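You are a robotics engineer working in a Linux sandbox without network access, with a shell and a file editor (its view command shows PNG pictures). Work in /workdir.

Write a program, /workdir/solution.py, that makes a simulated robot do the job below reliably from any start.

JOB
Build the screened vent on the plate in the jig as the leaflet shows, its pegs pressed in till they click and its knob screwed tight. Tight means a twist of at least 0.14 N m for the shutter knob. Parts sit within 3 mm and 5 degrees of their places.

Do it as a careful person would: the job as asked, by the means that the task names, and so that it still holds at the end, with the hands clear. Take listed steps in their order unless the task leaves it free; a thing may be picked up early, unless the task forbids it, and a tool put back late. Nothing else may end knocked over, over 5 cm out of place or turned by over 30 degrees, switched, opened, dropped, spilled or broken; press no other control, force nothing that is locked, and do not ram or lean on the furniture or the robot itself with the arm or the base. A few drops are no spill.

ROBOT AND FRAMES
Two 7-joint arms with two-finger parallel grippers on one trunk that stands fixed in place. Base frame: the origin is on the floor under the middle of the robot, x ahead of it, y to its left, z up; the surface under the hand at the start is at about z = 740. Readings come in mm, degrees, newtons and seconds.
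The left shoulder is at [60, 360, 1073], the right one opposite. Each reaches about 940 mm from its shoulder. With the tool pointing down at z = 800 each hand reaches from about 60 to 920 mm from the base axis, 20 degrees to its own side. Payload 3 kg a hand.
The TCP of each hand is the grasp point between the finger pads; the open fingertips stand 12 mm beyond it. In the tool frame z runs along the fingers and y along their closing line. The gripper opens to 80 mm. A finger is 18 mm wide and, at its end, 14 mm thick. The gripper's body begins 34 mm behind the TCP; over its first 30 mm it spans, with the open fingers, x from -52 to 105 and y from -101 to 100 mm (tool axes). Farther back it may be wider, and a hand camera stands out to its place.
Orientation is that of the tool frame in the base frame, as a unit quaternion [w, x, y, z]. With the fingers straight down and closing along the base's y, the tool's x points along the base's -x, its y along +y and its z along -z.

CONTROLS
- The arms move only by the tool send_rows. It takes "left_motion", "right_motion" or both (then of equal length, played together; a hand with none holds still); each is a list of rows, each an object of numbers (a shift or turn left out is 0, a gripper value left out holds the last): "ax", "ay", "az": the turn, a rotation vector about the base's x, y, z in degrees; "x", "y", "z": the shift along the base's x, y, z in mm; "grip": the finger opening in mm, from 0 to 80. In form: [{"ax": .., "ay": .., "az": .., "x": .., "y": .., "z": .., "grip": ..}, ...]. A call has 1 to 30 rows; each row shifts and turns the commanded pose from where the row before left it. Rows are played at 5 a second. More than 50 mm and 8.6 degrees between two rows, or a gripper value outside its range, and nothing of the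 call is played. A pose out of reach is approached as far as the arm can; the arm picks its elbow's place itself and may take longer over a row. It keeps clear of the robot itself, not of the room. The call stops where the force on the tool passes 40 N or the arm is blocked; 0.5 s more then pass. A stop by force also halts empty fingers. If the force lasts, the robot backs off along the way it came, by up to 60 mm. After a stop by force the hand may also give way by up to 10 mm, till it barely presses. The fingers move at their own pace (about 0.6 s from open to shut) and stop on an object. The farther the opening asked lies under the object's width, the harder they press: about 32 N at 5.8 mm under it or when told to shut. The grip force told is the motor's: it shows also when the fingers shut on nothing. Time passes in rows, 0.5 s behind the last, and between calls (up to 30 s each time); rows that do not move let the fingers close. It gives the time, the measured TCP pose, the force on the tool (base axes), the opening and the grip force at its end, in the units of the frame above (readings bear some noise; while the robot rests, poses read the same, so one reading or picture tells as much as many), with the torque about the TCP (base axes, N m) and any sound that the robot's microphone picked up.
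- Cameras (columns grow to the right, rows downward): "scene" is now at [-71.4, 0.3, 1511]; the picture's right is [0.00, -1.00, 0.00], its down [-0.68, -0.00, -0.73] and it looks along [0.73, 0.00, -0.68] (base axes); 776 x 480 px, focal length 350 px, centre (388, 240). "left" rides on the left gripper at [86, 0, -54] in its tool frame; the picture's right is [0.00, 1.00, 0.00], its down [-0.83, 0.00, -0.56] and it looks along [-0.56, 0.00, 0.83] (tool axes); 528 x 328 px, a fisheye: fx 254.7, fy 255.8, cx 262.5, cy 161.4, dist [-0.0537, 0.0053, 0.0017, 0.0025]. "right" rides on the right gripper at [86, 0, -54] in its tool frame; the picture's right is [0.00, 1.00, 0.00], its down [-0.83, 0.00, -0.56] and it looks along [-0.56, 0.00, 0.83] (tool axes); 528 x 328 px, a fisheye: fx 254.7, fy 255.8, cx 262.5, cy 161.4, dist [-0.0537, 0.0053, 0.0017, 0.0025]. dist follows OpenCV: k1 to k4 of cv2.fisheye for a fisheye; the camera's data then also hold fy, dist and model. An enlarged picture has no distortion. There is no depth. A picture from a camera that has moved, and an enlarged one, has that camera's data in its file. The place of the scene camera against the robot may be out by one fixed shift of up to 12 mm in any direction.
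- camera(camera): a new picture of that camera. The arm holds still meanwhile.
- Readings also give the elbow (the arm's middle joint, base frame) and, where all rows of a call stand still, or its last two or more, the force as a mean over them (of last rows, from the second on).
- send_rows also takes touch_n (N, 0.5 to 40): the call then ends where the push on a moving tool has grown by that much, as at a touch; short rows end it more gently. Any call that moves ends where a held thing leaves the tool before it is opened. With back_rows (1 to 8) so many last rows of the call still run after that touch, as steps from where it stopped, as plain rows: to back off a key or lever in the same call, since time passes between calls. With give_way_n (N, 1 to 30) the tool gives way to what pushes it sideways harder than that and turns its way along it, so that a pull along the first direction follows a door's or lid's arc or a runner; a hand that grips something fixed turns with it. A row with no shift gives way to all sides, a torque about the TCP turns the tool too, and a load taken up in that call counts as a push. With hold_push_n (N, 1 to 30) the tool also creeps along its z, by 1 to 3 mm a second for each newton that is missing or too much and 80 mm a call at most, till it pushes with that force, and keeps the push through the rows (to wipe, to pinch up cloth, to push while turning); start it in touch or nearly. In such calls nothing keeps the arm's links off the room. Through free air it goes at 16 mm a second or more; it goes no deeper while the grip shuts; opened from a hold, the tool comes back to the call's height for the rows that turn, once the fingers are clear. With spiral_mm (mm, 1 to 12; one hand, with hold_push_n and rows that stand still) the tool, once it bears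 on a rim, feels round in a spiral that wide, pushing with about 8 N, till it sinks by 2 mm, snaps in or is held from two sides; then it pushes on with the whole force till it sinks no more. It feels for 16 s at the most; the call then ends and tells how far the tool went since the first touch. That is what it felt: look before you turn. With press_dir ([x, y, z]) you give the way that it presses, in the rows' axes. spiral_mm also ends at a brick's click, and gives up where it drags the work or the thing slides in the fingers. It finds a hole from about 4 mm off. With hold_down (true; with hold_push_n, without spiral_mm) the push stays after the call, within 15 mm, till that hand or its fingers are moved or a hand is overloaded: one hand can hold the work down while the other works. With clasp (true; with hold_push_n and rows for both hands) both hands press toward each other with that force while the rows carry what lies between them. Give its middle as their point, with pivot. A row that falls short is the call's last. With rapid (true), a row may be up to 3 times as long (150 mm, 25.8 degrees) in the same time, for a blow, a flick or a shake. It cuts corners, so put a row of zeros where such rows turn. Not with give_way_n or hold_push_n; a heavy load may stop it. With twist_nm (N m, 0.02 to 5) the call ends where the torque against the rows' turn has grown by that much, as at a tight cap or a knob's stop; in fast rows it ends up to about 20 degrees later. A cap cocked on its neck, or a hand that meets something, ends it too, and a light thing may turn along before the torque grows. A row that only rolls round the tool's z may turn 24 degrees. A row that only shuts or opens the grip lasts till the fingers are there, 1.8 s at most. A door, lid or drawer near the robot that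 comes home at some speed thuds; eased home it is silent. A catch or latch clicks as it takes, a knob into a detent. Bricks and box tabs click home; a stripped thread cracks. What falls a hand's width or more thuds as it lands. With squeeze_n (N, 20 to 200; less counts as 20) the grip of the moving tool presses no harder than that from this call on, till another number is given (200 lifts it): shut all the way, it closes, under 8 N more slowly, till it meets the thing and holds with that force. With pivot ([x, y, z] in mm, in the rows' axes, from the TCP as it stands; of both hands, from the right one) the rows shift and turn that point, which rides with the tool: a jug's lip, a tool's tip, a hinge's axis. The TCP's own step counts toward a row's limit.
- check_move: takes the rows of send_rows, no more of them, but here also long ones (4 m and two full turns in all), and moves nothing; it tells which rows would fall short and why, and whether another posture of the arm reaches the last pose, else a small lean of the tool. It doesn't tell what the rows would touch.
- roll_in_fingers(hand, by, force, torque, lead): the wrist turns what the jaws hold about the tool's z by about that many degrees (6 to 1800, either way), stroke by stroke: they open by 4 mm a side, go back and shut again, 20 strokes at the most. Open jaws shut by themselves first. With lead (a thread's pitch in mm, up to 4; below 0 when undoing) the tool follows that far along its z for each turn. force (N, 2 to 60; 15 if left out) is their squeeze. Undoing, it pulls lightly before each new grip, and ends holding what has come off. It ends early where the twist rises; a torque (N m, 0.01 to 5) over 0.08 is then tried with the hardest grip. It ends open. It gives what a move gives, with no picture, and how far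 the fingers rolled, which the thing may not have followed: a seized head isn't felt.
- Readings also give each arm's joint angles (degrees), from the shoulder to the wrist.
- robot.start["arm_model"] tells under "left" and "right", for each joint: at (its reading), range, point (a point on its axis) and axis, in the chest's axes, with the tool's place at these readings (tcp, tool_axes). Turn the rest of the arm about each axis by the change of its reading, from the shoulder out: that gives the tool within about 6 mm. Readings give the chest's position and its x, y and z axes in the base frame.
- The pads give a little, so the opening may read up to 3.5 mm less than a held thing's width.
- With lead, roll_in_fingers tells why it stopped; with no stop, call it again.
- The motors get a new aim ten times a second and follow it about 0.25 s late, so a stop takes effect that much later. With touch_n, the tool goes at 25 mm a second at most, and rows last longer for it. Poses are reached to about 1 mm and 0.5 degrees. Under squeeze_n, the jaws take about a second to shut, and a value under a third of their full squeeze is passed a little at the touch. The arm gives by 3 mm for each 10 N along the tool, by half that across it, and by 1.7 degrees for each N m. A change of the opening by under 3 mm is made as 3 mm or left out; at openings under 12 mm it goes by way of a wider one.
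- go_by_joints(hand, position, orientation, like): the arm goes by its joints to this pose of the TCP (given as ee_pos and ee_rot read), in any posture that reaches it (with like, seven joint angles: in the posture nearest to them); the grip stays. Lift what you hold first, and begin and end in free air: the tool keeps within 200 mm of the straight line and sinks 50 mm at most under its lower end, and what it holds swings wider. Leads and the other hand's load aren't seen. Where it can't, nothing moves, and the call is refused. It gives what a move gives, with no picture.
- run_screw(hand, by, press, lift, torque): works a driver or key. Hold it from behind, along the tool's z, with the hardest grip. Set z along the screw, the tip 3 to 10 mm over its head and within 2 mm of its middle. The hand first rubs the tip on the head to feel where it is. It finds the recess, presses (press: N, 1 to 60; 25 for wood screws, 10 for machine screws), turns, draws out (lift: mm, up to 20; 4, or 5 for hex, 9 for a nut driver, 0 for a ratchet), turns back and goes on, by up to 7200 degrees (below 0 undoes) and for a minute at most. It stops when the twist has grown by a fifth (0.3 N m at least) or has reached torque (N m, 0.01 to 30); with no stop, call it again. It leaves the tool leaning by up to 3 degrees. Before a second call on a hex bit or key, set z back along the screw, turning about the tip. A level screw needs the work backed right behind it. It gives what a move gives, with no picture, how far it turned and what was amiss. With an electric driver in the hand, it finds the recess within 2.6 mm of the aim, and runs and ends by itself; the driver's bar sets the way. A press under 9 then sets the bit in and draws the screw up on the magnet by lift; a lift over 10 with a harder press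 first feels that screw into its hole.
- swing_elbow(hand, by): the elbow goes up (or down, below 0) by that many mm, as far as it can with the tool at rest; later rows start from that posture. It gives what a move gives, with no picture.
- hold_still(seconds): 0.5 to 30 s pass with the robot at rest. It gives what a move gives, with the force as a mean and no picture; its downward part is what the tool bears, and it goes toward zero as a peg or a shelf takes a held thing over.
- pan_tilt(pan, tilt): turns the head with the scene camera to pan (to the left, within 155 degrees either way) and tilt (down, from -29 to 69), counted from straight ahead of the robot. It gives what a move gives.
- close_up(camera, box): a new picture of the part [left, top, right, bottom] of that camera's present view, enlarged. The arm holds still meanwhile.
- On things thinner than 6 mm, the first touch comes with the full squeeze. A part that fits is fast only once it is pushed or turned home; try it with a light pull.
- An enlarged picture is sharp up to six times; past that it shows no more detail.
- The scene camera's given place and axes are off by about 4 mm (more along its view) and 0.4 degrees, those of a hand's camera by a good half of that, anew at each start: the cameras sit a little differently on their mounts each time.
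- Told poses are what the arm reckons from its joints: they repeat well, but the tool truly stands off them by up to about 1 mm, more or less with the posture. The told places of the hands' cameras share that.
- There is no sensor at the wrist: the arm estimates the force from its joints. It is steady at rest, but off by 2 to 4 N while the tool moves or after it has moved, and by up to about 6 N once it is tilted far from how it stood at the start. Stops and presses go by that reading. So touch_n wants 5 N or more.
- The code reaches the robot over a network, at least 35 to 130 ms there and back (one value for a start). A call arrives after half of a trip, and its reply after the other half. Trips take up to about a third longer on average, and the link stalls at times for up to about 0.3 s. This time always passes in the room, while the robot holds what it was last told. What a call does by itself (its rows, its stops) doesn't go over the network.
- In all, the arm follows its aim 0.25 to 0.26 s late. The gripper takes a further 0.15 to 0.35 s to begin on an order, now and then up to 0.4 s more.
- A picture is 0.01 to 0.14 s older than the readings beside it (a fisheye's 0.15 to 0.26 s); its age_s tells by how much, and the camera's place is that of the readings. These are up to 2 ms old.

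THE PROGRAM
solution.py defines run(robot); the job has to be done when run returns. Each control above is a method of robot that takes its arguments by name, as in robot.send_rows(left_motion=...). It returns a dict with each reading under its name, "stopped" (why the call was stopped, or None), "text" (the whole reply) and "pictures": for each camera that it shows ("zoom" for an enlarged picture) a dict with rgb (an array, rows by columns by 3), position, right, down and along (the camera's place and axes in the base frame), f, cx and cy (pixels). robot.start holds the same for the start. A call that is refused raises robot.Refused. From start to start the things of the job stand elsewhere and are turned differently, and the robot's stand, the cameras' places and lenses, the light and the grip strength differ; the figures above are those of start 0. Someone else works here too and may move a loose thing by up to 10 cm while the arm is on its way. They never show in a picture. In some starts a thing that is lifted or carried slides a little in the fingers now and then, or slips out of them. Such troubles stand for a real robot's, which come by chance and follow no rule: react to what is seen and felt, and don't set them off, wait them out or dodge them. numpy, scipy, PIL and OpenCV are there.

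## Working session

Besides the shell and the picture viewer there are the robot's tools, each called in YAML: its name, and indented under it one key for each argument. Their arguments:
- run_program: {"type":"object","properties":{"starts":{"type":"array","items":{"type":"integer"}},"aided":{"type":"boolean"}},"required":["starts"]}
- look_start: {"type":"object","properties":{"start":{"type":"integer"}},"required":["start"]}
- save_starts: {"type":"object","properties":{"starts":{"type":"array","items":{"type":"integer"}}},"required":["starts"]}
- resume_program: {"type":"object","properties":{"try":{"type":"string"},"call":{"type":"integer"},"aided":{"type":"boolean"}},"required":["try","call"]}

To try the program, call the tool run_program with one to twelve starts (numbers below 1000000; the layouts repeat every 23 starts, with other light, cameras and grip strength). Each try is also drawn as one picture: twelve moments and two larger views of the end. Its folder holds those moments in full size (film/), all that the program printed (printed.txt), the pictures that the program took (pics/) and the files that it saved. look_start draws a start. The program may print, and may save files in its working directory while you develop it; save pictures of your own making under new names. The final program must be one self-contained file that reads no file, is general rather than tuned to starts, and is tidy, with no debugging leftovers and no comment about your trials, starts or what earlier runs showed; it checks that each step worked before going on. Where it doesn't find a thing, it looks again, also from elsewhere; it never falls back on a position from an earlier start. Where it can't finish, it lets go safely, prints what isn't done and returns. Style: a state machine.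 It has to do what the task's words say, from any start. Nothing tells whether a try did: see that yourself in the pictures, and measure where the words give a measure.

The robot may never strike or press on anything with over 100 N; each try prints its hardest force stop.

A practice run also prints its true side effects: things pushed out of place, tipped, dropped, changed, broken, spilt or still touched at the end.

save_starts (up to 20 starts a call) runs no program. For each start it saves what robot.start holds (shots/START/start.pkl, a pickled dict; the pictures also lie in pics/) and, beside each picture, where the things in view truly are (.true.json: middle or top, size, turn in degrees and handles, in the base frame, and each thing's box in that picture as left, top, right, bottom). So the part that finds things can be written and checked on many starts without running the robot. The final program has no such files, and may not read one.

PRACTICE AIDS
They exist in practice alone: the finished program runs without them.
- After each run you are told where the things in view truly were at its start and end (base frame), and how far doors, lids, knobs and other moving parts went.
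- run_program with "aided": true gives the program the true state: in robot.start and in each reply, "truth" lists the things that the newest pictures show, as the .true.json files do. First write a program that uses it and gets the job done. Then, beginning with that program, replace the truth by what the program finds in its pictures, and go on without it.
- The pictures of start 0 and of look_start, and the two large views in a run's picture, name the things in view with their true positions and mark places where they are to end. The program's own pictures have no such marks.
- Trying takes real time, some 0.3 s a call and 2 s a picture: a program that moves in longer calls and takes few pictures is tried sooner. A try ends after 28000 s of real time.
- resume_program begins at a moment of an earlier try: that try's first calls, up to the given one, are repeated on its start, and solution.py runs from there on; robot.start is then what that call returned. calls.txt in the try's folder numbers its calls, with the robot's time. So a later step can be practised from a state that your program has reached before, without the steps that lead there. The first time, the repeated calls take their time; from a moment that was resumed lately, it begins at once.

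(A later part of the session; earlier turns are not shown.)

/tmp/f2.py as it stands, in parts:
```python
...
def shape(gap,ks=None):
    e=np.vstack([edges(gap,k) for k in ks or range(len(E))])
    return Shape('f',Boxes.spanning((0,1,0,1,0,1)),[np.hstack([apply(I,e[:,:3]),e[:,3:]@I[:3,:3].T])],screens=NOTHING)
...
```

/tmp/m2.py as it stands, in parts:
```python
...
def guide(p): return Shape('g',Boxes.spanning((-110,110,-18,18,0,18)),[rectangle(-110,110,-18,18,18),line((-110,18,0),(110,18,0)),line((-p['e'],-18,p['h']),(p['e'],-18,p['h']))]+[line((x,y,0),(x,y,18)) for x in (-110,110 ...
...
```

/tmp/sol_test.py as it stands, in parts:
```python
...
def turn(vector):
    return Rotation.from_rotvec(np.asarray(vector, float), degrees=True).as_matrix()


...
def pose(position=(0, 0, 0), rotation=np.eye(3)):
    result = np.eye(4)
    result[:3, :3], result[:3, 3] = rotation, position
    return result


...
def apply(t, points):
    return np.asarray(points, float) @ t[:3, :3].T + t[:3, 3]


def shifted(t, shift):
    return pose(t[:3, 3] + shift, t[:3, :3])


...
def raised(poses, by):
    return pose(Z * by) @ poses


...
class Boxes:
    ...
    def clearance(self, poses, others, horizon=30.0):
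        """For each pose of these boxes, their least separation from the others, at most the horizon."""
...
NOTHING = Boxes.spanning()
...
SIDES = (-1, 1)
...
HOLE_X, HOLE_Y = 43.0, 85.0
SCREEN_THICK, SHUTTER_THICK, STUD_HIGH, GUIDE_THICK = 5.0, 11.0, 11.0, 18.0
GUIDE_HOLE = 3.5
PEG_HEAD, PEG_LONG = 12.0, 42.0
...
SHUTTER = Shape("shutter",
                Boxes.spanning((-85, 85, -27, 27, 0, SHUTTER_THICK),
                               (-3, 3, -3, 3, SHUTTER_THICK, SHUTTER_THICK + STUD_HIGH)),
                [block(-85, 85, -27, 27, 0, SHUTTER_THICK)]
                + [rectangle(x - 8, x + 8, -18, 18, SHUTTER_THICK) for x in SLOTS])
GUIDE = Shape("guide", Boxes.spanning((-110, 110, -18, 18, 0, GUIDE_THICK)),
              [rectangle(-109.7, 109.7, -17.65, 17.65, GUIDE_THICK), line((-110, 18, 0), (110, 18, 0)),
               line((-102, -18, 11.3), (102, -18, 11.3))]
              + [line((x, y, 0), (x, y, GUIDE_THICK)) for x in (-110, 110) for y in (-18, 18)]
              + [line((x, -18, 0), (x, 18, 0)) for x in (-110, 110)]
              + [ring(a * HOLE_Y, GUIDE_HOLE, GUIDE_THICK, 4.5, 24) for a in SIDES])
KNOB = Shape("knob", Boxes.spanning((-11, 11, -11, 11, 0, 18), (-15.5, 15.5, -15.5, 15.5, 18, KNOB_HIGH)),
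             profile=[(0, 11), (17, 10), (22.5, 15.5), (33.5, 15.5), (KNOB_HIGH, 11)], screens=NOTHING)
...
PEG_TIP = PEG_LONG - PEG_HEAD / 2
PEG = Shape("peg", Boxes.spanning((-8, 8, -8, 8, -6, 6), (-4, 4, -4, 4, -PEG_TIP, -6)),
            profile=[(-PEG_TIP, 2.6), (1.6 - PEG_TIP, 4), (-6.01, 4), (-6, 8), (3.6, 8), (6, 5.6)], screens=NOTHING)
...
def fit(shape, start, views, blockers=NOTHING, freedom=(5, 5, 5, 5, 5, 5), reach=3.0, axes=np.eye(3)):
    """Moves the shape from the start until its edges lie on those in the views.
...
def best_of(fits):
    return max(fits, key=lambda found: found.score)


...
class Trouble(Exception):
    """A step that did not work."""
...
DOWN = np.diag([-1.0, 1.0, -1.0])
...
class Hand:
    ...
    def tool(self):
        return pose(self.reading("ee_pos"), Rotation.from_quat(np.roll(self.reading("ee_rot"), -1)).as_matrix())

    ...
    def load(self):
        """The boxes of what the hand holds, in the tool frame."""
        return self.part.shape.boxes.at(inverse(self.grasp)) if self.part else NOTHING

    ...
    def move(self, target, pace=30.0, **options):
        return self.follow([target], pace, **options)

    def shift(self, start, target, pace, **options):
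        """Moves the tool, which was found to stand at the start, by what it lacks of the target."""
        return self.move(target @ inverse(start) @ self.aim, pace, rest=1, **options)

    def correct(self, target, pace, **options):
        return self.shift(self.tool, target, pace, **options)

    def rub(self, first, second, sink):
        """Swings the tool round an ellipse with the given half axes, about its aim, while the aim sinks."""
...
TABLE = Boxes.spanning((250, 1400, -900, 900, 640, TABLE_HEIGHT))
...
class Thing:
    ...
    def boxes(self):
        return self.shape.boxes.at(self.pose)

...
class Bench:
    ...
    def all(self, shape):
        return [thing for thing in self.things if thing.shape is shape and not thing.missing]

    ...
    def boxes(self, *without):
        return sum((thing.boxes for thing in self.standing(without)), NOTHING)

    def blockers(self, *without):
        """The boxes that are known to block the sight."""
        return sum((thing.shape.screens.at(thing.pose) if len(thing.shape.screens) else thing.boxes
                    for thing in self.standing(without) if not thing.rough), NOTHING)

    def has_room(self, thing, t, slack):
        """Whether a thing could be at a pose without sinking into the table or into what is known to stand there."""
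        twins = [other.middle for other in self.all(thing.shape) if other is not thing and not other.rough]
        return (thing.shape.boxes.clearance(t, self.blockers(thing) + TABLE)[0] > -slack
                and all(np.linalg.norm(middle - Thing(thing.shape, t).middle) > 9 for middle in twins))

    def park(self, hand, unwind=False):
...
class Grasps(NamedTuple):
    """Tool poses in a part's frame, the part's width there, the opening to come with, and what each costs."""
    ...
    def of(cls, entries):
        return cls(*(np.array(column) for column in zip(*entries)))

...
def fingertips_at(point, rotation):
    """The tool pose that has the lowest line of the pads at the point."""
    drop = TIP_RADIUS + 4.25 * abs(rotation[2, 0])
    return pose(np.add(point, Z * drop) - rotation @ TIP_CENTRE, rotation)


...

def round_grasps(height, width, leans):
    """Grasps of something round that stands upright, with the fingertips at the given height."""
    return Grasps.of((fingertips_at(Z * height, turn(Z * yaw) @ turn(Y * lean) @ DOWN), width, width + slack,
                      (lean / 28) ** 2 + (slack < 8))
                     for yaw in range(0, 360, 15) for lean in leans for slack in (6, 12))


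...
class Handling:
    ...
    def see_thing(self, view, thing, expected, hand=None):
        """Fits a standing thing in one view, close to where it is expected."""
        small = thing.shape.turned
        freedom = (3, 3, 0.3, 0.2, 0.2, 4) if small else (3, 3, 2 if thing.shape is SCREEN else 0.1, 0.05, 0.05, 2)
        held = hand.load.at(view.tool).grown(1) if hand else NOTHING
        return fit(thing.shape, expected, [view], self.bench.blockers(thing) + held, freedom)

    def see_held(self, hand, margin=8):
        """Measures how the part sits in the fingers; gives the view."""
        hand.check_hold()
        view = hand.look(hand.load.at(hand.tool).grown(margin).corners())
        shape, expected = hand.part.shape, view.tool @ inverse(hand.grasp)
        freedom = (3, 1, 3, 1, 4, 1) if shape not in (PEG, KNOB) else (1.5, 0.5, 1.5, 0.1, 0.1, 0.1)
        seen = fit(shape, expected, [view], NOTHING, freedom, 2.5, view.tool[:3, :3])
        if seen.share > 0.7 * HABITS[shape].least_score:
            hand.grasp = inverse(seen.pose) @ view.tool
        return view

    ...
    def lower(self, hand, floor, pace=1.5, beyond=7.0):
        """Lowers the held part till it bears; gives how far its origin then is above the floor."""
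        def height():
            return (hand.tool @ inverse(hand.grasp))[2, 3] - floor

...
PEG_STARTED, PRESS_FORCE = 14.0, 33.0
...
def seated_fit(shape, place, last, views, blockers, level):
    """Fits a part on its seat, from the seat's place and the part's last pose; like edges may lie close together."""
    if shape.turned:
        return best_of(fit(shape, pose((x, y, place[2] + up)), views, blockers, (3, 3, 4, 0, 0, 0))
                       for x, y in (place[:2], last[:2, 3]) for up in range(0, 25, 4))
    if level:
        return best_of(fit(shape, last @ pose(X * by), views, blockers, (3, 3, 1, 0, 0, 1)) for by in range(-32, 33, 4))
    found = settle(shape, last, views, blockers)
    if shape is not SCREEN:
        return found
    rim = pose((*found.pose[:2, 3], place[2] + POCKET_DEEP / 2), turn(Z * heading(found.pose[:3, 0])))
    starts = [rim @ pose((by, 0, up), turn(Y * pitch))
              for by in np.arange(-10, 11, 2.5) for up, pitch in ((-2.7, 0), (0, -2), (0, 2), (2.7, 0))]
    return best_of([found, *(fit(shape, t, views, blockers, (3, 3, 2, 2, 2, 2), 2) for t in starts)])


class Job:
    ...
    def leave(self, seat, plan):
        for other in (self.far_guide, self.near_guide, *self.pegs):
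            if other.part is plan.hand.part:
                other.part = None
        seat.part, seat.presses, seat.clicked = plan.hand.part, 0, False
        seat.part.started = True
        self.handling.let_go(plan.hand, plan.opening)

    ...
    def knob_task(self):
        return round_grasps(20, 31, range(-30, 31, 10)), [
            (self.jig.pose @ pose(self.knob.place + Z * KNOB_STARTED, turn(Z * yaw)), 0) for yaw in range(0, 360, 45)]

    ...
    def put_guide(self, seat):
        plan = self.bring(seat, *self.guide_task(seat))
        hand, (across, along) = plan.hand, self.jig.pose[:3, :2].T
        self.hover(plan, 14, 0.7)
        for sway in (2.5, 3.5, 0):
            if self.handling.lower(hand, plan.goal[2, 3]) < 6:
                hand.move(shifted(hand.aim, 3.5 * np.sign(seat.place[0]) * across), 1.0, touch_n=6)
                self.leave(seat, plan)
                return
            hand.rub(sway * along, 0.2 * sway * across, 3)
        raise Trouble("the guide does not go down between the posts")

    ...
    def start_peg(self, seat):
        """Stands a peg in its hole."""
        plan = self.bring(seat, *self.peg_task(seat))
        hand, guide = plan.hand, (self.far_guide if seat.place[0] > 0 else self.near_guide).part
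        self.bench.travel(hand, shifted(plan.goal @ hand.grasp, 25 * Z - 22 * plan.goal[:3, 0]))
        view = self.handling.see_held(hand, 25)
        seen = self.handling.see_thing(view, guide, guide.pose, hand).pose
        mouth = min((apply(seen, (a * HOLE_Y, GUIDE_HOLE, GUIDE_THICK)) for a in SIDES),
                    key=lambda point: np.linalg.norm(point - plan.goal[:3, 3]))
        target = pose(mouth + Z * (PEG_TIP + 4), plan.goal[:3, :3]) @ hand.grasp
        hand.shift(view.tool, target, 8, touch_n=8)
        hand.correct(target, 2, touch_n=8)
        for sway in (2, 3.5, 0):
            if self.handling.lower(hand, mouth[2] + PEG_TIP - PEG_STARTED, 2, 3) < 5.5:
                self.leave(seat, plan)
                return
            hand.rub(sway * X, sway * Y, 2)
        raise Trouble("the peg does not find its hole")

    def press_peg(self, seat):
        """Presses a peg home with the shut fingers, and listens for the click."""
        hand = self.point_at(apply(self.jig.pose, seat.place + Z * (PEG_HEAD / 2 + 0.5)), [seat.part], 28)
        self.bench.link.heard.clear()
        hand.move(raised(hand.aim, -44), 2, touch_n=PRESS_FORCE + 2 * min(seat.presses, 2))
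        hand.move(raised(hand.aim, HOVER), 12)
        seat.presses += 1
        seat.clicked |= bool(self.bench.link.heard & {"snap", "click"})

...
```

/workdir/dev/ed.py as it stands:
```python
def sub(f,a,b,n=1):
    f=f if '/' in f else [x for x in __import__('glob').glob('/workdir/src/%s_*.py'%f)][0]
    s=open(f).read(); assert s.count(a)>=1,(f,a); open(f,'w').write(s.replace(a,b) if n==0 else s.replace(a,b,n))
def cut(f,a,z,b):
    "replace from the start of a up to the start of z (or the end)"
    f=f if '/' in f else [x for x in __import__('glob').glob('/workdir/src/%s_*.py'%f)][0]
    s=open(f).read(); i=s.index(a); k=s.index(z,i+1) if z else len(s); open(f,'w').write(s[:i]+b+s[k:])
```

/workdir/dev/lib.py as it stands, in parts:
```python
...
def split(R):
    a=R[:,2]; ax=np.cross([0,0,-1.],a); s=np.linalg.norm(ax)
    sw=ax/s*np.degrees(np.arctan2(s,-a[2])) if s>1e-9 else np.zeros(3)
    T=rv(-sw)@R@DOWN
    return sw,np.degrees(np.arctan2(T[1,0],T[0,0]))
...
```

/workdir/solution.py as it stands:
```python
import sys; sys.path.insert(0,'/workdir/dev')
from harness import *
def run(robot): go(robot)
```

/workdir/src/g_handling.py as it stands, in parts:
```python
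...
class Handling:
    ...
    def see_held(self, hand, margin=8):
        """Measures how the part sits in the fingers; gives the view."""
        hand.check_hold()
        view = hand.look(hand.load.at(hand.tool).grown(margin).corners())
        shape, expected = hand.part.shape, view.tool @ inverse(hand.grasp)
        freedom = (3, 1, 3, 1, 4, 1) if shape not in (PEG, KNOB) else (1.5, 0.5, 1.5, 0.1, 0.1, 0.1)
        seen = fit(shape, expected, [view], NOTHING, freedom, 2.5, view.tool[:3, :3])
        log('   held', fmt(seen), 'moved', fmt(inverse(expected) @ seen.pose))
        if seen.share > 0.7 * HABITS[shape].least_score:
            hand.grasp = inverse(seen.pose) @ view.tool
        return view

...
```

View /tmp/a.png

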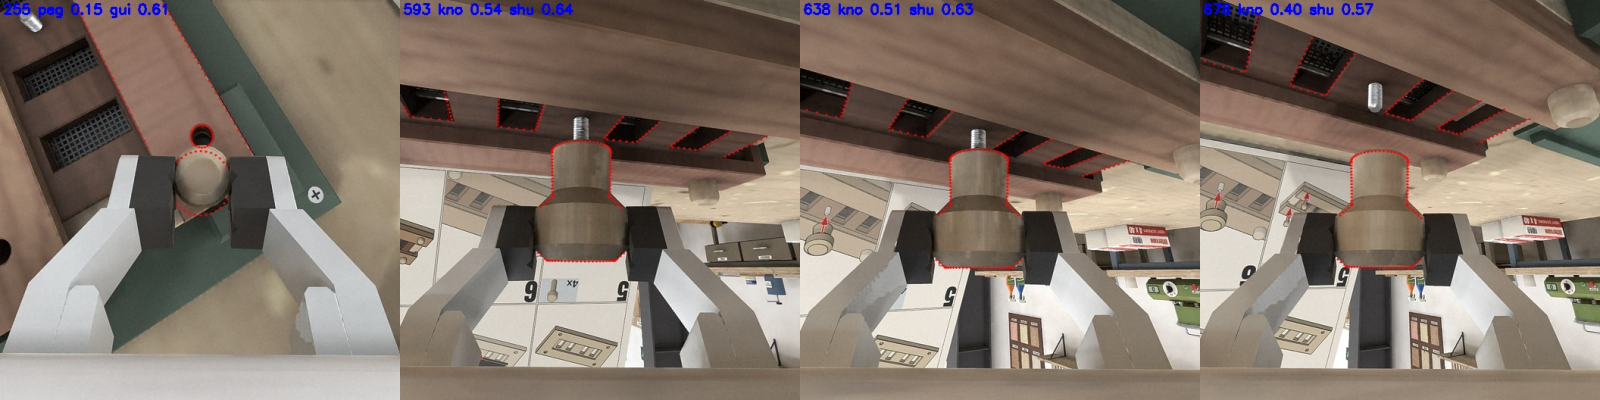

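```bash
cd /workdir && python - <<'E'
import pickle,numpy as np,glob,re,os
print('knob: lean, true offset knob-shutter at last line-up view, heights')
for d in sorted(glob.glob('runs/03[0-6]_*')):
    if not os.path.exists(d+'/log.txt'): continue
    L=open(d+'/log.txt').read().split('\n'); st=None; last=None; H=[]; out=[]
    for l in L:
        if 'STATE' in l or 'TROUBLE' in l:
            if st=='KNOB' and H and last:
                try:
                    p=pickle.load(open(d+'/v/%04d.pkl'%last,'rb')); T={t['name']:np.array(t['centre']) for t in p['truth']}
                    el=np.degrees(np.arcsin(p['tool'][2,0])); az=np.degrees(np.arctan2(p['tool'][1,0],p['tool'][0,0]))
                    out.append('lean%.0f az%.0f %s n%d'%(el,az,(T['shutter knob']-T['slotted shutter'])[:2].astype(int),len(H)))
                except Exception as e: pass
            H=[];last=None
            if 'STATE' in l: st=l.split()[-1]
        if ' lack ' in l: last=int(l.split()[0])
        if ' height ' in l: H.append(l.split()[-1])
    if out: print(d[5:],' | '.join(out))
E
```

```text
knob: lean, true offset knob-shutter at last line-up view, heights
030_start10 lean-10 az179 [-3  0] n3
030_start11 lean-10 az-179 [-2  0] n1
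030_start12 lean-10 az-164 [ 2 -1] n3
030_start13 lean-10 az-164 [ 1 -1] n2
030_start7 lean-10 az-179 [-3  0] n3
030_start9 lean-10 az-179 [2 0] n3
031_start15 lean-10 az-179 [1 0] n2
031_start16 lean-10 az-134 [ 0 -2] n3 | lean-10 az-135 [-1 -2] n2
031_start17 lean-10 az-179 [-2 -1] n3
031_start18 lean-30 az-135 [-1 -2] n1
033_start19 lean-10 az-164 [ 2 16] n1
034_start14 lean-10 az-164 [-3 -1] n2
035_start19 lean-10 az-165 [-3  0] n3
035_start21 lean0 az-180 [0 0] n1
035_start46 lean-10 az-165 [-3 -1] n3
035_start47 lean-10 az-135 [ 1 -1] n3
035_start48 lean-10 az180 [-3 -1] n3
035_start49 lean-10 az-165 [ 2 -1] n3
035_start50 lean0 az180 [1 0] n1
035_start51 lean-10 az180 [-2 -1] n2
036_start48 lean-10 az179 [ 1 -1] n2
036_start52 lean-30 az-165 [-4  0] n4 | lean-30 az-150 [-3 -2] n4 | lean-30 az-150 [-1 -1] n1
036_start53 lean-10 az-164 [2 0] n2
036_start54 lean-10 az-164 [-1 -1] n1
036_start55 lean-10 az-179 [-4  0] n3
036_start56 lean-10 az178 [-5 -1] n4
036_start57 lean-10 az180 [ 2 -1] n2
036_start58 lean-10 az-180 [-1 -1] n2
```

```bash
cd /workdir && export W=200; for r in 036_start53 036_start58 035_start47; do for n in $(grep -E "TROUBLE the (peg does not)" runs/$r/log.txt | awk '{print $1}'); do dev/lg $r $((n-14)) $n | grep -v -E "STATE SURVEY|send_rows|^ *[0-9]+ >" ; echo; done; done; dev/lg 036_start58 236 262 | grep -v "STATE SURVEY"
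```

```text
 544 held Fit 0.46/0.59 <479.3 -110.0 775.5 y-89.1 z[0.02, -0.96, 0.28]> moved <-0.5 0.0 -0.3 y-0.0>
 547 held Fit 0.46/0.56 <757.1 -137.1 829.9 y59.9 z[0.01, -0.0, 1.0]> moved <0.3 -0.2 -2.8 y-0.0>
 547 = see_thing Fit 0.71/0.74 <769.7 -31.6 768.1 y-269.7> 
 550 height 12.8
 552 height 12.2
 555 height 9.3
 556 TROUBLE the peg does not find its hole

 920 held Fit 0.68/0.78 <470.3 -55.3 776.0 y-94.9 z[-0.08, -0.98, 0.2]> moved <-0.9 0.1 1.3 y0.0>
 923 held Fit 0.35/0.41 <759.3 -137.0 831.7 y69.9> moved <1.1 1.0 -1.7 y0.0>
 923 = see_thing Fit 0.68/0.76 <770.6 -31.3 768.1 y-270.0> 
 926 height 13.4
 928 height 13.2
 931 height 12.7
 932 TROUBLE the peg does not find its hole

 465 held Fit 0.60/0.70 <478.2 -223.5 773.3 y59.6 z[0.5, 0.85, 0.14]> moved <-0.2 -0.2 -0.1 y0.0>
 468 held Fit 0.45/0.55 <846.3 72.8 831.7 y-70.1> moved <0.5 0.1 -0.8 y-0.0>
 468 = see_thing Fit 0.26/0.58 <850.6 -34.0 768.0 y-89.8> 
 471 height 12.7
 473 height 12.5
 476 height 11.9
 477 TROUBLE the peg does not find its hole

 236 > right 17 {'touch_n': 6} [846.2, -123.5, 795.4] F [-1.3, -1.0, 1.7] T [0.11, -0.22, 0.13] gap 35.3 stopped in row 14 (right hand): the force on the tool changed by as much as was asked; the comm
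 236 height 1.5
 237 > right 6 {'touch_n': 6} [847.2, -123.9, 795.1] F [-1.1, -0.5, 1.3] T [-0.04, -0.17, 0.16] gap 35.3 stopped in row 6 (right hand): the force on the tool changed by as much as was asked; the comma
 237 let_go right 45.00
 239 STATE FAR_GUIDE
 246 holds Fit 0.52/0.53 <846.5 -32.9 766.4 y-89.6> [3.3 0.4 0.2] plate [ 0.6 -0.1 -1.4] [847.0, -30.0, 777.0] yaw-90.0 tilt0 [768.0, 786.0]
 248 seen 1 Fit 0.68/0.64 <846.2 -33.1 768.4 y-89.6> [847.0, -30.0, 777.0] yaw-90.0 tilt0 [768.0, 786.0]
 250 seen 2 None [847.0, -30.0, 777.0] yaw-90.0 tilt0 [768.0, 786.0]
 250 = False 
 250 TROUBLE the guide is no longer where it was
 251 take_stock 
 253 seen 1 Fit 0.66/0.73 <885.1 -401.9 740.6 y-90.2> [886.0, -399.0, 749.0] yaw-90.0 tilt0 [740.0, 758.0]
 255 seen 2 Fit 0.56/0.59 <885.1 -401.2 738.8 y-90.1> [886.0, -399.0, 749.0] yaw-90.0 tilt0 [740.0, 758.0]
 257 seen 1 Fit 0.68/0.64 <846.1 -32.2 767.8 y-89.5> [847.0, -30.0, 777.0] yaw-90.0 tilt0 [768.0, 786.0]
 259 seen 2 None [847.0, -30.0, 777.0] yaw-90.0 tilt0 [768.0, 786.0]
 259 = False 
```

```bash
cd /workdir && python - <<'E'
import pickle,numpy as np,cv2
ims=[]
for r,n in (('036_start52',255),('036_start53',547),('036_start58',923),('035_start47',468)):
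    d=pickle.load(open('runs/%s/v/%04d.pkl'%(r,n),'rb'))
    p=d['best']['peg'][0]; mid=p[:3,3]-15*p[:3,2]
    t=min((t for t in d['truth'] if 'peg' in t['name']),key=lambda t:np.linalg.norm(t['centre']-mid))
    print(r,n,'est mid',mid.round(1),'true',t['centre'],t['tilt'],t['yaw'],t.get('size'),t['foot_top_z'],'tool',d['tool'][:3,3].round(1),d['tool'][:3,2].round(2))
    ims.append(cv2.resize(cv2.imread('runs/%s/v/%04d.jpg'%(r,n)),(400,400)))
cv2.imwrite('/tmp/a.png',np.hstack(ims))
E
python - <<'E'
import pickle,numpy as np,glob,re,os
rows=[]
for d in sorted(glob.glob('/workdir/runs/03[0-6]_*')):
    if not os.path.exists(d+'/log.txt'): continue
    L=open(d+'/log.txt').read().split('\n'); st=None; last=None; H=[]; out=[]
    for l in L:
        if 'STATE' in l or 'TROUBLE' in l:
            if st=='PEGS' and H and last:
                try:
                    p=pickle.load(open(d+'/v/%04d.pkl'%last,'rb')); q,s=p['best']['peg']; mid=q[:3,3]-15*q[:3,2]
                    t=min((t for t in p['truth'] if 'peg' in t['name']),key=lambda t:np.linalg.norm(t['centre']-mid))
                    out.append('%.2f/%.2f t%d n%d'%(s,p['best']['guide'][1],t['tilt'],len(H)))
                except Exception as e: pass
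            H=[];last=None
            if 'STATE' in l: st=l.split()[-1]
        if ' held ' in l: last=int(l.split()[0])
        if ' height ' in l: H.append(l.split()[-1])
    if out: print(d[14:],' | '.join(out).replace('0.','.'))
E
```

```text
036_start52 255 est mid [844.7 -31.7 816.1] true [845.0, -30.0, 817.0] 0 162.0 [16.0, 16.0, 42.0] [796.0, 838.0] tool [842.3 -36.7 835.5] [ 0.4   0.7  -0.59]
036_start53 547 est mid [ 757.1 -137.1  814.9] true [756.0, -138.0, 816.0] 8 -108.0 [16.0, 16.0, 42.0] [793.0, 838.0] tool [ 754.2 -141.9  836.1] [ 0.4   0.7  -0.59]
036_start58 923 est mid [ 759.3 -137.   816.7] true [760.0, -138.0, 817.0] 4 -96.0 [16.0, 16.0, 42.0] [795.0, 839.0] tool [ 758.4 -142.9  834.6] [ 0.3   0.81 -0.5 ]
035_start47 468 est mid [846.3  72.7 816.7] true [846.0, 70.0, 818.0] 1 100.0 [16.0, 16.0, 42.0] [797.0, 840.0] tool [844.3  78.5 835.7] [ 0.28 -0.76 -0.58]
030_start10 .44/.76 t1 n1 | .61/.73 t1 n1 | .35/.70 t1 n1 | .59/.75 t0 n1
030_start11 .44/.81 t1 n1 | .55/.76 t0 n1 | .40/.72 t1 n1 | .45/.76 t0 n1
030_start12 .41/.72 t0 n1 | .50/.63 t0 n2 | .48/.56 t3 n1 | .50/.76 t1 n2
030_start13 .47/.69 t3 n3 | .48/.71 t1 n2 | .49/.68 t1 n2 | .59/.74 t1 n2
030_start7 .44/.75 t1 n1 | .46/.73 t0 n1 | .45/.72 t1 n1 | .60/.71 t0 n1
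030_start9 .33/.77 t1 n1 | .41/.75 t0 n1 | .52/.63 t0 n1 | .54/.74 t1 n1
031_start15 .56/.61 t0 n1 | .49/.70 t1 n1 | .42/.64 t0 n1 | .54/.77 t0 n1
031_start16 .42/.62 t1 n2 | .40/.70 t2 n2 | .57/.75 t1 n1 | .52/.77 t1 n1
031_start17 .41/.76 t0 n1 | .48/.62 t4 n1 | .54/.76 t1 n1 | .49/.69 t1 n1
031_start18 .43/.75 t0 n1 | .56/.66 t0 n1 | .48/.75 t0 n1 | .40/.72 t1 n1
031_start19 .61/.67 t2 n1 | .57/.68 t0 n1 | .50/.65 t4 n1
033_start19 .56/.71 t1 n2 | .48/.61 t0 n2 | .52/.64 t4 n1 | .38/.73 t1 n1 | .44/.64 t3 n1
034_start14 .50/.74 t1 n2 | .56/.64 t0 n2 | .45/.62 t6 n1 | .47/.73 t0 n1
035_start19 .50/.62 t1 n3 | .65/.61 t0 n1 | .53/.64 t1 n1 | .34/.71 t1 n2
035_start21 .34/.71 t0 n1 | .71/.56 t0 n1 | .35/.67 t1 n1 | .40/.77 t1 n1
035_start46 .51/.72 t1 n2 | .55/.72 t2 n1 | .74/.78 t1 n1 | .55/.75 t1 n2
035_start47 .39/.77 t0 n1 | .45/.26 t1 n3 | .53/.18 t1 n2 | .52/.68 t2 n1 | .44/.73 t0 n1
035_start48 .46/.82 t0 n1 | .48/.74 t2 n1 | .48/.65 t1 n1 | .48/.75 t1 n1
035_start49 .51/.74 t0 n1 | .66/.61 t0 n1 | .43/.70 t0 n1 | .44/.69 t3 n1
035_start50 .44/.71 t0 n1 | .38/.69 t0 n1 | .55/.70 t2 n1 | .45/.74 t2 n1
035_start51 .45/.71 t2 n1 | .60/.62 t4 n3 | .35/.62 t1 n1 | .49/.70 t1 n1
036_start48 .49/.60 t0 n1 | .41/.71 t2 n2 | .55/.75 t0 n1 | .46/.75 t1 n1
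036_start52 .15/.61 t0 n3 | .51/.55 t1 n1 | .45/.75 t1 n2 | .42/.70 t0 n1 | .53/.76 t1 n1
036_start53 .46/.76 t1 n1 | .57/.78 t0 n1 | .46/.71 t8 n3 | .44/.72 t0 n1 | .56/.72 t1 n1
036_start54 .35/.75 t0 n1 | .46/.62 t1 n1 | .50/.69 t0 n1 | .56/.73 t1 n1
036_start55 .42/.73 t0 n2 | .48/.73 t0 n1 | .51/.69 t0 n1 | .40/.61 t2 n1
036_start56 .45/.77 t1 n1 | .45/.69 t1 n2 | .44/.68 t2 n2 | .51/.73 t3 n2
036_start57 .42/.75 t1 n1 | .56/.75 t0 n1 | .52/.70 t3 n1 | .51/.67 t0 n1
036_start58 .41/.67 t3 n2 | .39/.70 t0 n1 | .35/.68 t4 n3 | .53/.68 t2 n1 | .48/.76 t1 n1
```

View /tmp/a.png

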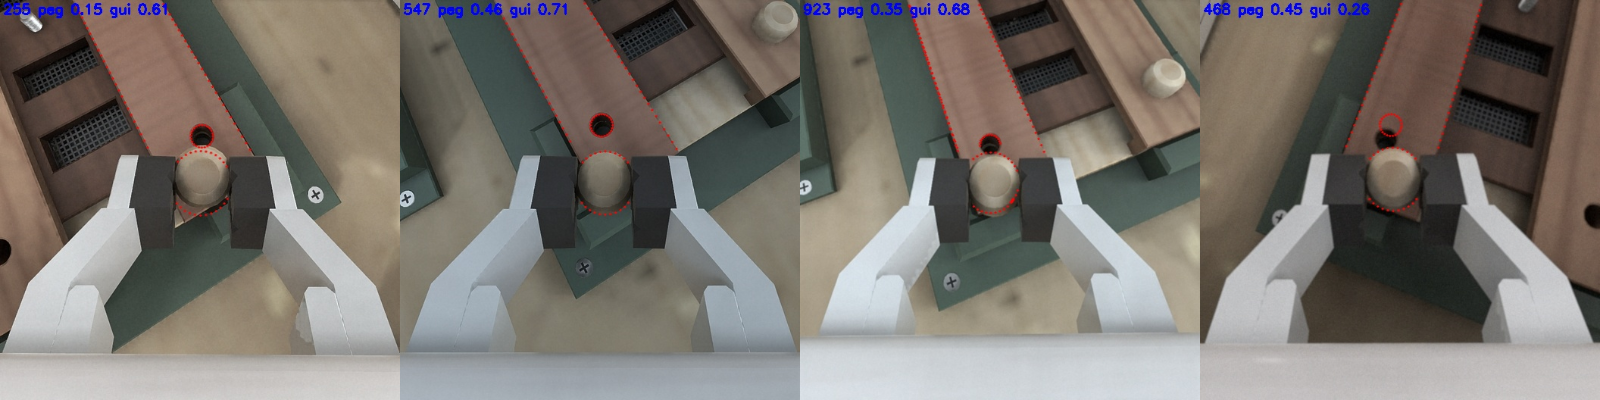

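```bash
cd /workdir && PYTHONPATH=dev python - <<'E'
from ed import *
cut('g','''        freedom = (3, 1, 3, 1, 4, 1) if shape not in (PEG, KNOB)''',"        log('   held'",'''        if shape.turned:
            seen = best_of(fit(shape, shifted(expected, by * view.camera[:3, 1]), [view], NOTHING,
                               (0.5, 1.5, 0.05, 0.1, 0.1, 0.1), 2.5, view.camera[:3, :3]) for by in (0, -3, 3))
        else:
            seen = fit(shape, expected, [view], NOTHING, (3, 1, 3, 1, 4, 1), 2.5, view.tool[:3, :3])
''')
sub('f','''def round_grasps(height, width, leans):
    """Grasps of something round that stands upright, with the fingertips at the given height."""
    return Grasps.of((fingertips_at(Z * height, turn(Z * yaw) @ turn(Y * lean) @ DOWN), width, width + slack,
                      (lean / 28) ** 2 + (slack < 8))
''','''def round_grasps(height, width, leans, best_lean=0):
    """Grasps of something round that stands upright, with the fingertips at that height; a lean raises the camera."""
    return Grasps.of((fingertips_at(Z * height, turn(Z * yaw) @ turn(Y * lean) @ DOWN), width, width + slack,
                      ((lean - best_lean) / 24) ** 2 + (slack < 8))
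''')
sub('h','''        return round_grasps(20, 31, range(-30, 31, 10)), [
''','''        """The knob is best held with the camera high, since it then tells best how far the knob is from the stud."""
        return round_grasps(20, 31, range(-30, 31, 10), 30), [
''')
cut('h','        seen = self.handling.see_thing(view, guide, guide.pose, hand).pose','    def press_peg','''        seen = best_of(self.handling.see_thing(view, guide, guide.pose @ pose(X * by), hand) for by in (0, -4, 4)).pose
        mouth = min((apply(seen, (a * HOLE_Y, GUIDE_HOLE, GUIDE_THICK)) for a in SIDES),
                    key=lambda point: np.linalg.norm(point - plan.goal[:3, 3]))
        target = pose(mouth + Z * (PEG_TIP + 4), plan.goal[:3, :3]) @ hand.grasp
        hand.shift(view.tool, target, 8, touch_n=8)
        for aside, rubbing in itertools.product((0, 3.5, -3.5), (False, True)):
            if rubbing:
                hand.rub(2 * X, 2 * Y, 2)
            else:
                hand.correct(shifted(target, aside * plan.goal[:3, 0]), 2, touch_n=8)
            if self.handling.lower(hand, mouth[2] + PEG_TIP - PEG_STARTED, 2, 3) < 5.5:
                self.leave(seat, plan)
                return
        raise Trouble("the peg does not find its hole")

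''')
sub('h','''                hand.move(shifted(hand.aim, 3.5 * np.sign(seat.place[0]) * across), 1.0, touch_n=6)
''','''                hand.move(raised(hand.aim, 0.7), 1.0)
                hand.move(shifted(hand.aim, 4.5 * np.sign(seat.place[0]) * across), 1.0, rest=1, touch_n=11)
''')
sub('e','''        twins = [other.middle for other in self.all(thing.shape) if other is not thing and not other.rough]
        return (thing.shape.boxes.clearance(t, self.blockers(thing) + TABLE)[0] > -slack
''','''        twins = [other.middle for other in self.all(thing.shape) if other is not thing and not other.rough]
        rebate = GUIDE_REBATE * (thing.shape in (GUIDE, SHUTTER))
        return (thing.shape.boxes.clearance(t, self.blockers(thing) + TABLE)[0] > -slack - rebate
''')
sub('b','GUIDE_HOLE = 3.5','GUIDE_HOLE, GUIDE_REBATE = 3.5, 6.0')
E
python dev/build.py /tmp/sol_test.py; W=200 dev/lg 036_start58 262 392 | grep -E "measure|seen" | grep -v "seen 1 None" | head -20; W=200 dev/lg 036_start58 640 720 | grep -E "seen|measure|STATE|pick|holds" | tail -8
```

```text
1981 lines
 263 seen 1 Fit 0.67/0.70 <662.3 160.3 739.4 y0.0> [663.0, 161.0, 758.0] yaw-85.0 tilt0 [740.0, 777.0]
 265 seen 2 Fit 0.66/0.67 <662.1 160.3 738.8 y-0.0> [663.0, 161.0, 758.0] yaw-85.0 tilt0 [740.0, 777.0]
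 267 seen 1 Fit 0.70/0.73 <477.0 58.1 747.3 y-0.3 z[0.99, -0.01, 0.14]> [464.0, 58.0, 747.0] yaw101.0 tilt82 [733.0, 761.0]
 269 seen 2 Fit 0.65/0.68 <478.2 57.7 749.7 y-0.4 z[0.99, -0.01, 0.14]> [464.0, 58.0, 747.0] yaw101.0 tilt82 [733.0, 761.0]
 272 seen 1 Fit 0.63/0.65 <546.6 -115.2 751.9 y-115.9 z[-0.43, -0.88, 0.21]> [553.0, -101.0, 747.0] yaw118.0 tilt82 [734.0, 759.0]
 274 seen 2 Fit 0.58/0.62 <545.6 -115.0 749.1 y-117.3 z[-0.45, -0.88, 0.14]> [553.0, -101.0, 747.0] yaw118.0 tilt82 [734.0, 759.0]
 276 seen 1 Fit 0.66/0.69 <639.0 -142.6 751.5 y-146.1 z[-0.81, -0.55, 0.2]> [652.0, -133.0, 747.0] yaw88.0 tilt82 [734.0, 759.0]
 278 seen 2 Fit 0.53/0.56 <638.4 -142.2 749.3 y-147.0 z[-0.83, -0.54, 0.14]> [652.0, -133.0, 747.0] yaw88.0 tilt82 [734.0, 759.0]
 280 seen 1 Fit 0.67/0.68 <471.0 -55.5 750.0 y-94.0 z[-0.07, -0.98, 0.18]> [473.0, -40.0, 747.0] yaw154.0 tilt82 [734.0, 760.0]
 282 seen 2 Fit 0.60/0.65 <470.4 -55.6 748.6 y-95.2 z[-0.09, -0.99, 0.14]> [473.0, -40.0, 747.0] yaw154.0 tilt82 [734.0, 760.0]
 284 measure guide<845.9 -32.9 767.8 y-89.7> <869.6 124.5 740.0 y-0.9>
 286 measure guide<845.9 -32.9 767.8 y-89.7> <780.7 125.5 740.0 y-0.2>
 289 seen 1 Fit 0.38/0.45 <808.3 94.7 756.2 y-0.4 z[0.05, 0.07, 1.0]> [847.0, -30.0, 777.0] yaw-90.0 tilt0 [768.0, 786.0]
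 291 seen 2 None [847.0, -30.0, 777.0] yaw-90.0 tilt0 [768.0, 786.0]
 291 measure guide<845.9 -32.9 767.8 y-89.7> <761.5 217.0 740.0 y89.7>
 293 measure guide<845.9 -32.9 767.8 y-89.7> <712.4 120.0 740.0 y4.2>
 297 measure guide<845.9 -32.9 767.8 y-89.7> <846.2 -30.1 770.0 y-89.6 z[0.0, -0.02, 1.0]>
 300 seen 1 Fit 0.69/0.66 <846.3 -32.9 769.1 y-89.6 z[0.0, 0.02, 1.0]> [847.0, -30.0, 777.0] yaw-90.0 tilt0 [768.0, 786.0]
 303 seen 2 None [847.0, -30.0, 777.0] yaw-90.0 tilt0 [768.0, 786.0]
 306 measure guide<845.9 -32.9 767.8 y-89.7> <769.2 -31.2 783.5 y-89.7 z[-0.06, -0.03, 1.0]>
 706 measure guide<755.0 -32.0 777.2 y-268.5 z[0.32, -0.04, 0.95]> <845.6 2.8 774.0 y-89.7 z[0.02, -0.04, 1.0]>
 708 seen 1 Fit 0.49/0.60 <847.0 -29.9 781.9 y-90.1 z[-0.04, -0.08, 1.0]> [847.0, -30.0, 777.0] yaw-90.0 tilt0 [768.0, 786.0]
 711 seen 2 None [847.0, -30.0, 777.0] yaw-90.0 tilt0 [768.0, 786.0]
 711 measure guide<755.0 -32.0 777.2 y-268.5 z[0.32, -0.04, 0.95]> <846.9 -17.5 786.7 y-88.8 z[0.03, 0.25, 0.97]>
 713 seen 1 Fit 0.68/0.65 <845.9 -32.8 768.6 y-89.6 z[0.01, 0.01, 1.0]> [847.0, -30.0, 777.0] yaw-90.0 tilt0 [768.0, 786.0]
 715 seen 2 Fit 0.32/0.38 <846.7 -45.5 782.0 y-269.6> [847.0, -30.0, 777.0] yaw-90.0 tilt0 [768.0, 786.0]
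 715 STATE FAR_GUIDE
 719 holds Fit 0.31/0.50 <849.3 -47.1 768.0 y-89.5 z[-0.2, 0.0, 0.98]> [ 4.4 13.9 4.7] plate [ 0.3 -0.1 -0.7] [847.0, -30.0, 777.0] yaw-90.0 tilt0 [768.0, 786.0]
```

run_program:
  starts: [52,59,61,62,63,64,66,68]
  aided: true

```text
start 52: the program ran to its end; ended at 1672 s after 762 calls; force stops 0; side effects: none; picture: runs/037_start52/film.png
truly, at the start (base frame, mm): insect screen middle [810.0, 288.0, 756.0], turned 0.0 degrees; slotted shutter middle [839.0, 412.0, 764.0], turned 86.0 degrees; rebated guide middle [641.0, -137.0, 749.0], turned 172.0 degrees; rebated guide middle [728.0, -289.0, 749.0], turned -25.0 degrees; headed peg middle [730.0, 223.0, 747.0], turned 104.0 degrees; headed peg middle [631.0, 160.0, 747.0], turned -169.0 degrees; headed peg middle [627.0, -24.0, 747.0], turned -101.0 degrees; headed peg middle [562.0, 19.0, 747.0], turned -63.0 degrees; shutter knob middle [878.0, -139.0, 758.0], turned -147.0 degrees; vent plate middle [810.0, 70.0, 760.0], turned -90.0 degrees
truly, at the end (base frame, mm): insect screen middle [810.0, 70.0, 765.0], turned -90.0 degrees; slotted shutter middle [810.0, 69.0, 779.0], turned -90.0 degrees; rebated guide middle [770.0, 70.0, 777.0], turned 90.0 degrees; rebated guide middle [850.0, 70.0, 777.0], turned -90.0 degrees; headed peg middle [853.0, -15.0, 777.0], turned 161.0 degrees; headed peg middle [767.0, 155.0, 777.0], turned -144.0 degrees; headed peg middle [767.0, -15.0, 777.0], turned -161.0 degrees; headed peg middle [853.0, 155.0, 777.0], turned 89.0 degrees; shutter knob middle [810.0, 69.0, 797.0], turned -147.0 degrees
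clearing the room round the jig: stopped in row 18 (left hand): the held thing left the tool; the commanded pose is now the measured one
the far guide: stopped in row 7 (left hand): the held thing left the tool; the commanded pose is now the measured one
the pegs: stopped in row 3 (left hand): the held thing left the tool; the commanded pose is now the measured one
The vent is built.

start 59: the program ran to its end; ended at 1451 s after 708 calls; force stops 1, the hardest at 40 N; side effects: none; picture: runs/037_start59/film.png
truly, at the start (base frame, mm): insect screen middle [810.0, 188.0, 756.0], turned 0.0 degrees; slotted shutter middle [849.0, 354.0, 760.0], turned 47.0 degrees; rebated guide middle [704.0, -229.0, 749.0], turned -1.0 degrees; rebated guide middle [741.0, -334.0, 749.0], turned -1.0 degrees; headed peg middle [571.0, -48.0, 747.0], turned -116.0 degrees; headed peg middle [554.0, -93.0, 747.0], turned -178.0 degrees; headed peg middle [619.0, 179.0, 747.0], turned -143.0 degrees; headed peg middle [710.0, -120.0, 747.0], turned 27.0 degrees; shutter knob middle [648.0, -108.0, 758.0], turned 51.0 degrees
truly, at the end (base frame, mm): insect screen middle [810.0, -30.0, 765.0], turned -90.0 degrees; slotted shutter middle [810.0, -30.0, 779.0], turned -90.0 degrees; rebated guide middle [850.0, -30.0, 777.0], turned -90.0 degrees; rebated guide middle [770.0, -30.0, 777.0], turned 90.0 degrees; headed peg middle [767.0, 55.0, 777.0], turned -147.0 degrees; headed peg middle [767.0, -115.0, 777.0], turned -107.0 degrees; headed peg middle [853.0, 55.0, 777.0], turned 121.0 degrees; headed peg middle [853.0, -115.0, 777.0], turned -141.0 degrees; shutter knob middle [810.0, -30.0, 797.0], turned 54.0 degrees
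the far guide: the guide is no longer where it was
The vent is built.

start 61: the program ran to its end; ended at 1331 s after 637 calls; force stops 0; side effects: none; picture: runs/037_start61/film.png
truly, at the start (base frame, mm): insect screen middle [810.0, 138.0, 756.0], turned 0.0 degrees; slotted shutter middle [771.0, 284.0, 759.0], turned 169.0 degrees; rebated guide middle [806.0, -263.0, 749.0], turned 4.0 degrees; rebated guide middle [738.0, -390.0, 749.0], turned 33.0 degrees; headed peg middle [670.0, 97.0, 747.0], turned 158.0 degrees; headed peg middle [600.0, 76.0, 747.0], turned -86.0 degrees; headed peg middle [914.0, -367.0, 747.0], turned -137.0 degrees; headed peg middle [595.0, 3.0, 747.0], turned 56.0 degrees; shutter knob middle [622.0, -187.0, 758.0], turned 79.0 degrees
truly, at the end (base frame, mm): insect screen middle [810.0, -80.0, 765.0], turned 90.0 degrees; slotted shutter middle [810.0, -80.0, 779.0], turned 91.0 degrees; rebated guide middle [770.0, -80.0, 777.0], turned 90.0 degrees; rebated guide middle [850.0, -80.0, 777.0], turned -90.0 degrees; headed peg middle [853.0, 5.0, 777.0], turned 109.0 degrees; headed peg middle [767.0, -165.0, 777.0], turned -131.0 degrees; headed peg middle [767.0, 5.0, 777.0], turned 178.0 degrees; headed peg middle [853.0, -165.0, 777.0], turned -108.0 degrees; shutter knob middle [810.0, -80.0, 797.0], turned 80.0 degrees
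The vent is built.

start 62: the program ran to its end; ended at 2013 s after 925 calls; force stops 1, the hardest at 40 N; side effects: none; picture: runs/037_start62/film.png
truly, at the start (base frame, mm): insect screen middle [810.0, 188.0, 756.0], turned 0.0 degrees; slotted shutter middle [794.0, 268.0, 765.0], turned 21.0 degrees; rebated guide middle [631.0, -239.0, 749.0], turned 103.0 degrees; rebated guide middle [826.0, -411.0, 749.0], turned -32.0 degrees; headed peg middle [600.0, 124.0, 747.0], turned 133.0 degrees; headed peg middle [713.0, 125.0, 747.0], turned 2.0 degrees; headed peg middle [636.0, 217.0, 747.0], turned 161.0 degrees; headed peg middle [631.0, -36.0, 747.0], turned -172.0 degrees; shutter knob middle [680.0, 148.0, 758.0], turned 146.0 degrees; vent plate middle [810.0, -30.0, 760.0], turned -90.0 degrees
truly, at the end (base frame, mm): insect screen middle [810.0, -31.0, 765.0], turned -90.0 degrees; slotted shutter middle [810.0, -30.0, 779.0], turned -90.0 degrees; rebated guide middle [850.0, -31.0, 777.0], turned -90.0 degrees; rebated guide middle [770.0, -30.0, 777.0], turned 90.0 degrees; headed peg middle [853.0, -116.0, 777.0], turned -119.0 degrees; headed peg middle [853.0, 54.0, 777.0], turned 85.0 degrees; headed peg middle [767.0, 54.0, 777.0], turned -166.0 degrees; headed peg middle [767.0, -116.0, 777.0], turned 167.0 degrees; shutter knob middle [810.0, -30.0, 797.0], turned -33.0 degrees
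the screen: the fingers missed the screen
The vent is built.

start 63: the program ran to its end; ended at 1668 s after 782 calls; force stops 0; side effects: none; picture: runs/037_start63/film.png
truly, at the start (base frame, mm): insect screen middle [810.0, 288.0, 756.0], turned 0.0 degrees; slotted shutter middle [675.0, 341.0, 751.0], turned 97.0 degrees; rebated guide middle [743.0, -123.0, 749.0], turned 0.0 degrees; rebated guide middle [808.0, -299.0, 749.0], turned 28.0 degrees; headed peg middle [581.0, 55.0, 747.0], turned 174.0 degrees; headed peg middle [525.0, -110.0, 747.0], turned -153.0 degrees; headed peg middle [605.0, 214.0, 747.0], turned 126.0 degrees; headed peg middle [670.0, -57.0, 747.0], turned -88.0 degrees; shutter knob middle [739.0, 222.0, 758.0], turned -89.0 degrees
truly, at the end (base frame, mm): insect screen middle [810.0, 69.0, 765.0], turned -90.0 degrees; slotted shutter middle [810.0, 69.0, 779.0], turned -91.0 degrees; rebated guide middle [850.0, 69.0, 777.0], turned -90.0 degrees; rebated guide middle [770.0, 70.0, 777.0], turned 90.0 degrees; headed peg middle [767.0, 155.0, 777.0], turned -158.0 degrees; headed peg middle [853.0, -15.0, 777.0], turned 159.0 degrees; headed peg middle [767.0, -15.0, 777.0], turned 176.0 degrees; headed peg middle [853.0, 155.0, 777.0], turned 112.0 degrees; shutter knob middle [810.0, 69.0, 797.0], turned 90.0 degrees
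the shutter: stopped in row 6 (left hand): the held thing left the tool; the commanded pose is now the measured one
the shutter: stopped in row 7 (left hand): the held thing left the tool; the commanded pose is now the measured one
The vent is built.

start 64: the program ran to its end; ended at 1517 s after 710 calls; force stops 0; side effects: none; picture: runs/037_start64/film.png
truly, at the start (base frame, mm): insect screen middle [810.0, 288.0, 756.0], turned 0.0 degrees; slotted shutter middle [879.0, 409.0, 761.0], turned 6.0 degrees; rebated guide middle [791.0, -118.0, 749.0], turned 2.0 degrees; rebated guide middle [845.0, -188.0, 749.0], turned 176.0 degrees; headed peg middle [693.0, 370.0, 747.0], turned 122.0 degrees; headed peg middle [823.0, 236.0, 749.0], turned -83.0 degrees; headed peg middle [655.0, -44.0, 747.0], turned -96.0 degrees; headed peg middle [624.0, 164.0, 747.0], turned 131.0 degrees; shutter knob middle [749.0, -292.0, 758.0], turned -68.0 degrees; vent plate middle [810.0, 70.0, 760.0], turned -90.0 degrees
truly, at the end (base frame, mm): insect screen middle [810.0, 70.0, 765.0], turned -90.0 degrees; slotted shutter middle [810.0, 69.0, 779.0], turned -90.0 degrees; rebated guide middle [850.0, 70.0, 777.0], turned -90.0 degrees; rebated guide middle [770.0, 70.0, 777.0], turned 90.0 degrees; headed peg middle [767.0, -15.0, 777.0], turned 177.0 degrees; headed peg middle [853.0, -15.0, 777.0], turned -86.0 degrees; headed peg middle [853.0, 155.0, 777.0], turned 94.0 degrees; headed peg middle [767.0, 155.0, 777.0], turned -172.0 degrees; shutter knob middle [810.0, 69.0, 797.0], turned 68.0 degrees
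The vent is built.

start 66: the program ran to its end; ended at 1269 s after 633 calls; force stops 0; side effects: none; picture: runs/037_start66/film.png
truly, at the start (base frame, mm): insect screen middle [810.0, 88.0, 756.0], turned 0.0 degrees; slotted shutter middle [859.0, 236.0, 761.0], turned 65.0 degrees; rebated guide middle [876.0, -348.0, 749.0], turned 34.0 degrees; rebated guide middle [560.0, -330.0, 749.0], turned 64.0 degrees; headed peg middle [586.0, -148.0, 747.0], turned -73.0 degrees; headed peg middle [596.0, -30.0, 747.0], turned -85.0 degrees; headed peg middle [637.0, -105.0, 747.0], turned -166.0 degrees; headed peg middle [696.0, -409.0, 747.0], turned 92.0 degrees; shutter knob middle [707.0, -276.0, 758.0], turned -31.0 degrees; vent plate middle [810.0, -130.0, 760.0], turned -90.0 degrees
truly, at the end (base frame, mm): insect screen middle [810.0, -131.0, 765.0], turned 90.0 degrees; slotted shutter middle [810.0, -130.0, 779.0], turned 90.0 degrees; rebated guide middle [770.0, -130.0, 777.0], turned 90.0 degrees; rebated guide middle [850.0, -130.0, 777.0], turned -90.0 degrees; headed peg middle [853.0, -45.0, 777.0], turned 122.0 degrees; headed peg middle [767.0, -215.0, 777.0], turned -131.0 degrees; headed peg middle [767.0, -45.0, 777.0], turned 168.0 degrees; headed peg middle [853.0, -215.0, 777.0], turned -140.0 degrees; shutter knob middle [810.0, -130.0, 797.0], turned 104.0 degrees
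The vent is built.

start 68: the program ran to its end; ended at 1480 s after 672 calls; force stops 0; side effects: none; picture: runs/037_start68/film.png
truly, at the start (base frame, mm): insect screen middle [810.0, 238.0, 756.0], turned 0.0 degrees; slotted shutter middle [840.0, 366.0, 763.0], turned 54.0 degrees; rebated guide middle [802.0, -168.0, 749.0], turned 1.0 degrees; rebated guide middle [808.0, -268.0, 749.0], turned 14.0 degrees; headed peg middle [602.0, 14.0, 747.0], turned -95.0 degrees; headed peg middle [623.0, -63.0, 747.0], turned 124.0 degrees; headed peg middle [605.0, -134.0, 747.0], turned 31.0 degrees; headed peg middle [698.0, 70.0, 747.0], turned 165.0 degrees; shutter knob middle [678.0, -83.0, 758.0], turned 16.0 degrees; vent plate middle [810.0, 20.0, 760.0], turned -90.0 degrees
truly, at the end (base frame, mm): insect screen middle [810.0, 20.0, 765.0], turned -90.0 degrees; slotted shutter middle [810.0, 20.0, 779.0], turned -90.0 degrees; rebated guide middle [850.0, 20.0, 777.0], turned -90.0 degrees; rebated guide middle [770.0, 20.0, 777.0], turned 90.0 degrees; headed peg middle [767.0, 105.0, 777.0], turned 169.0 degrees; headed peg middle [767.0, -65.0, 777.0], turned -97.0 degrees; headed peg middle [853.0, -65.0, 777.0], turned -142.0 degrees; headed peg middle [853.0, 105.0, 777.0], turned 117.0 degrees; shutter knob middle [810.0, 20.0, 797.0], turned -166.0 degrees
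The vent is built.
```

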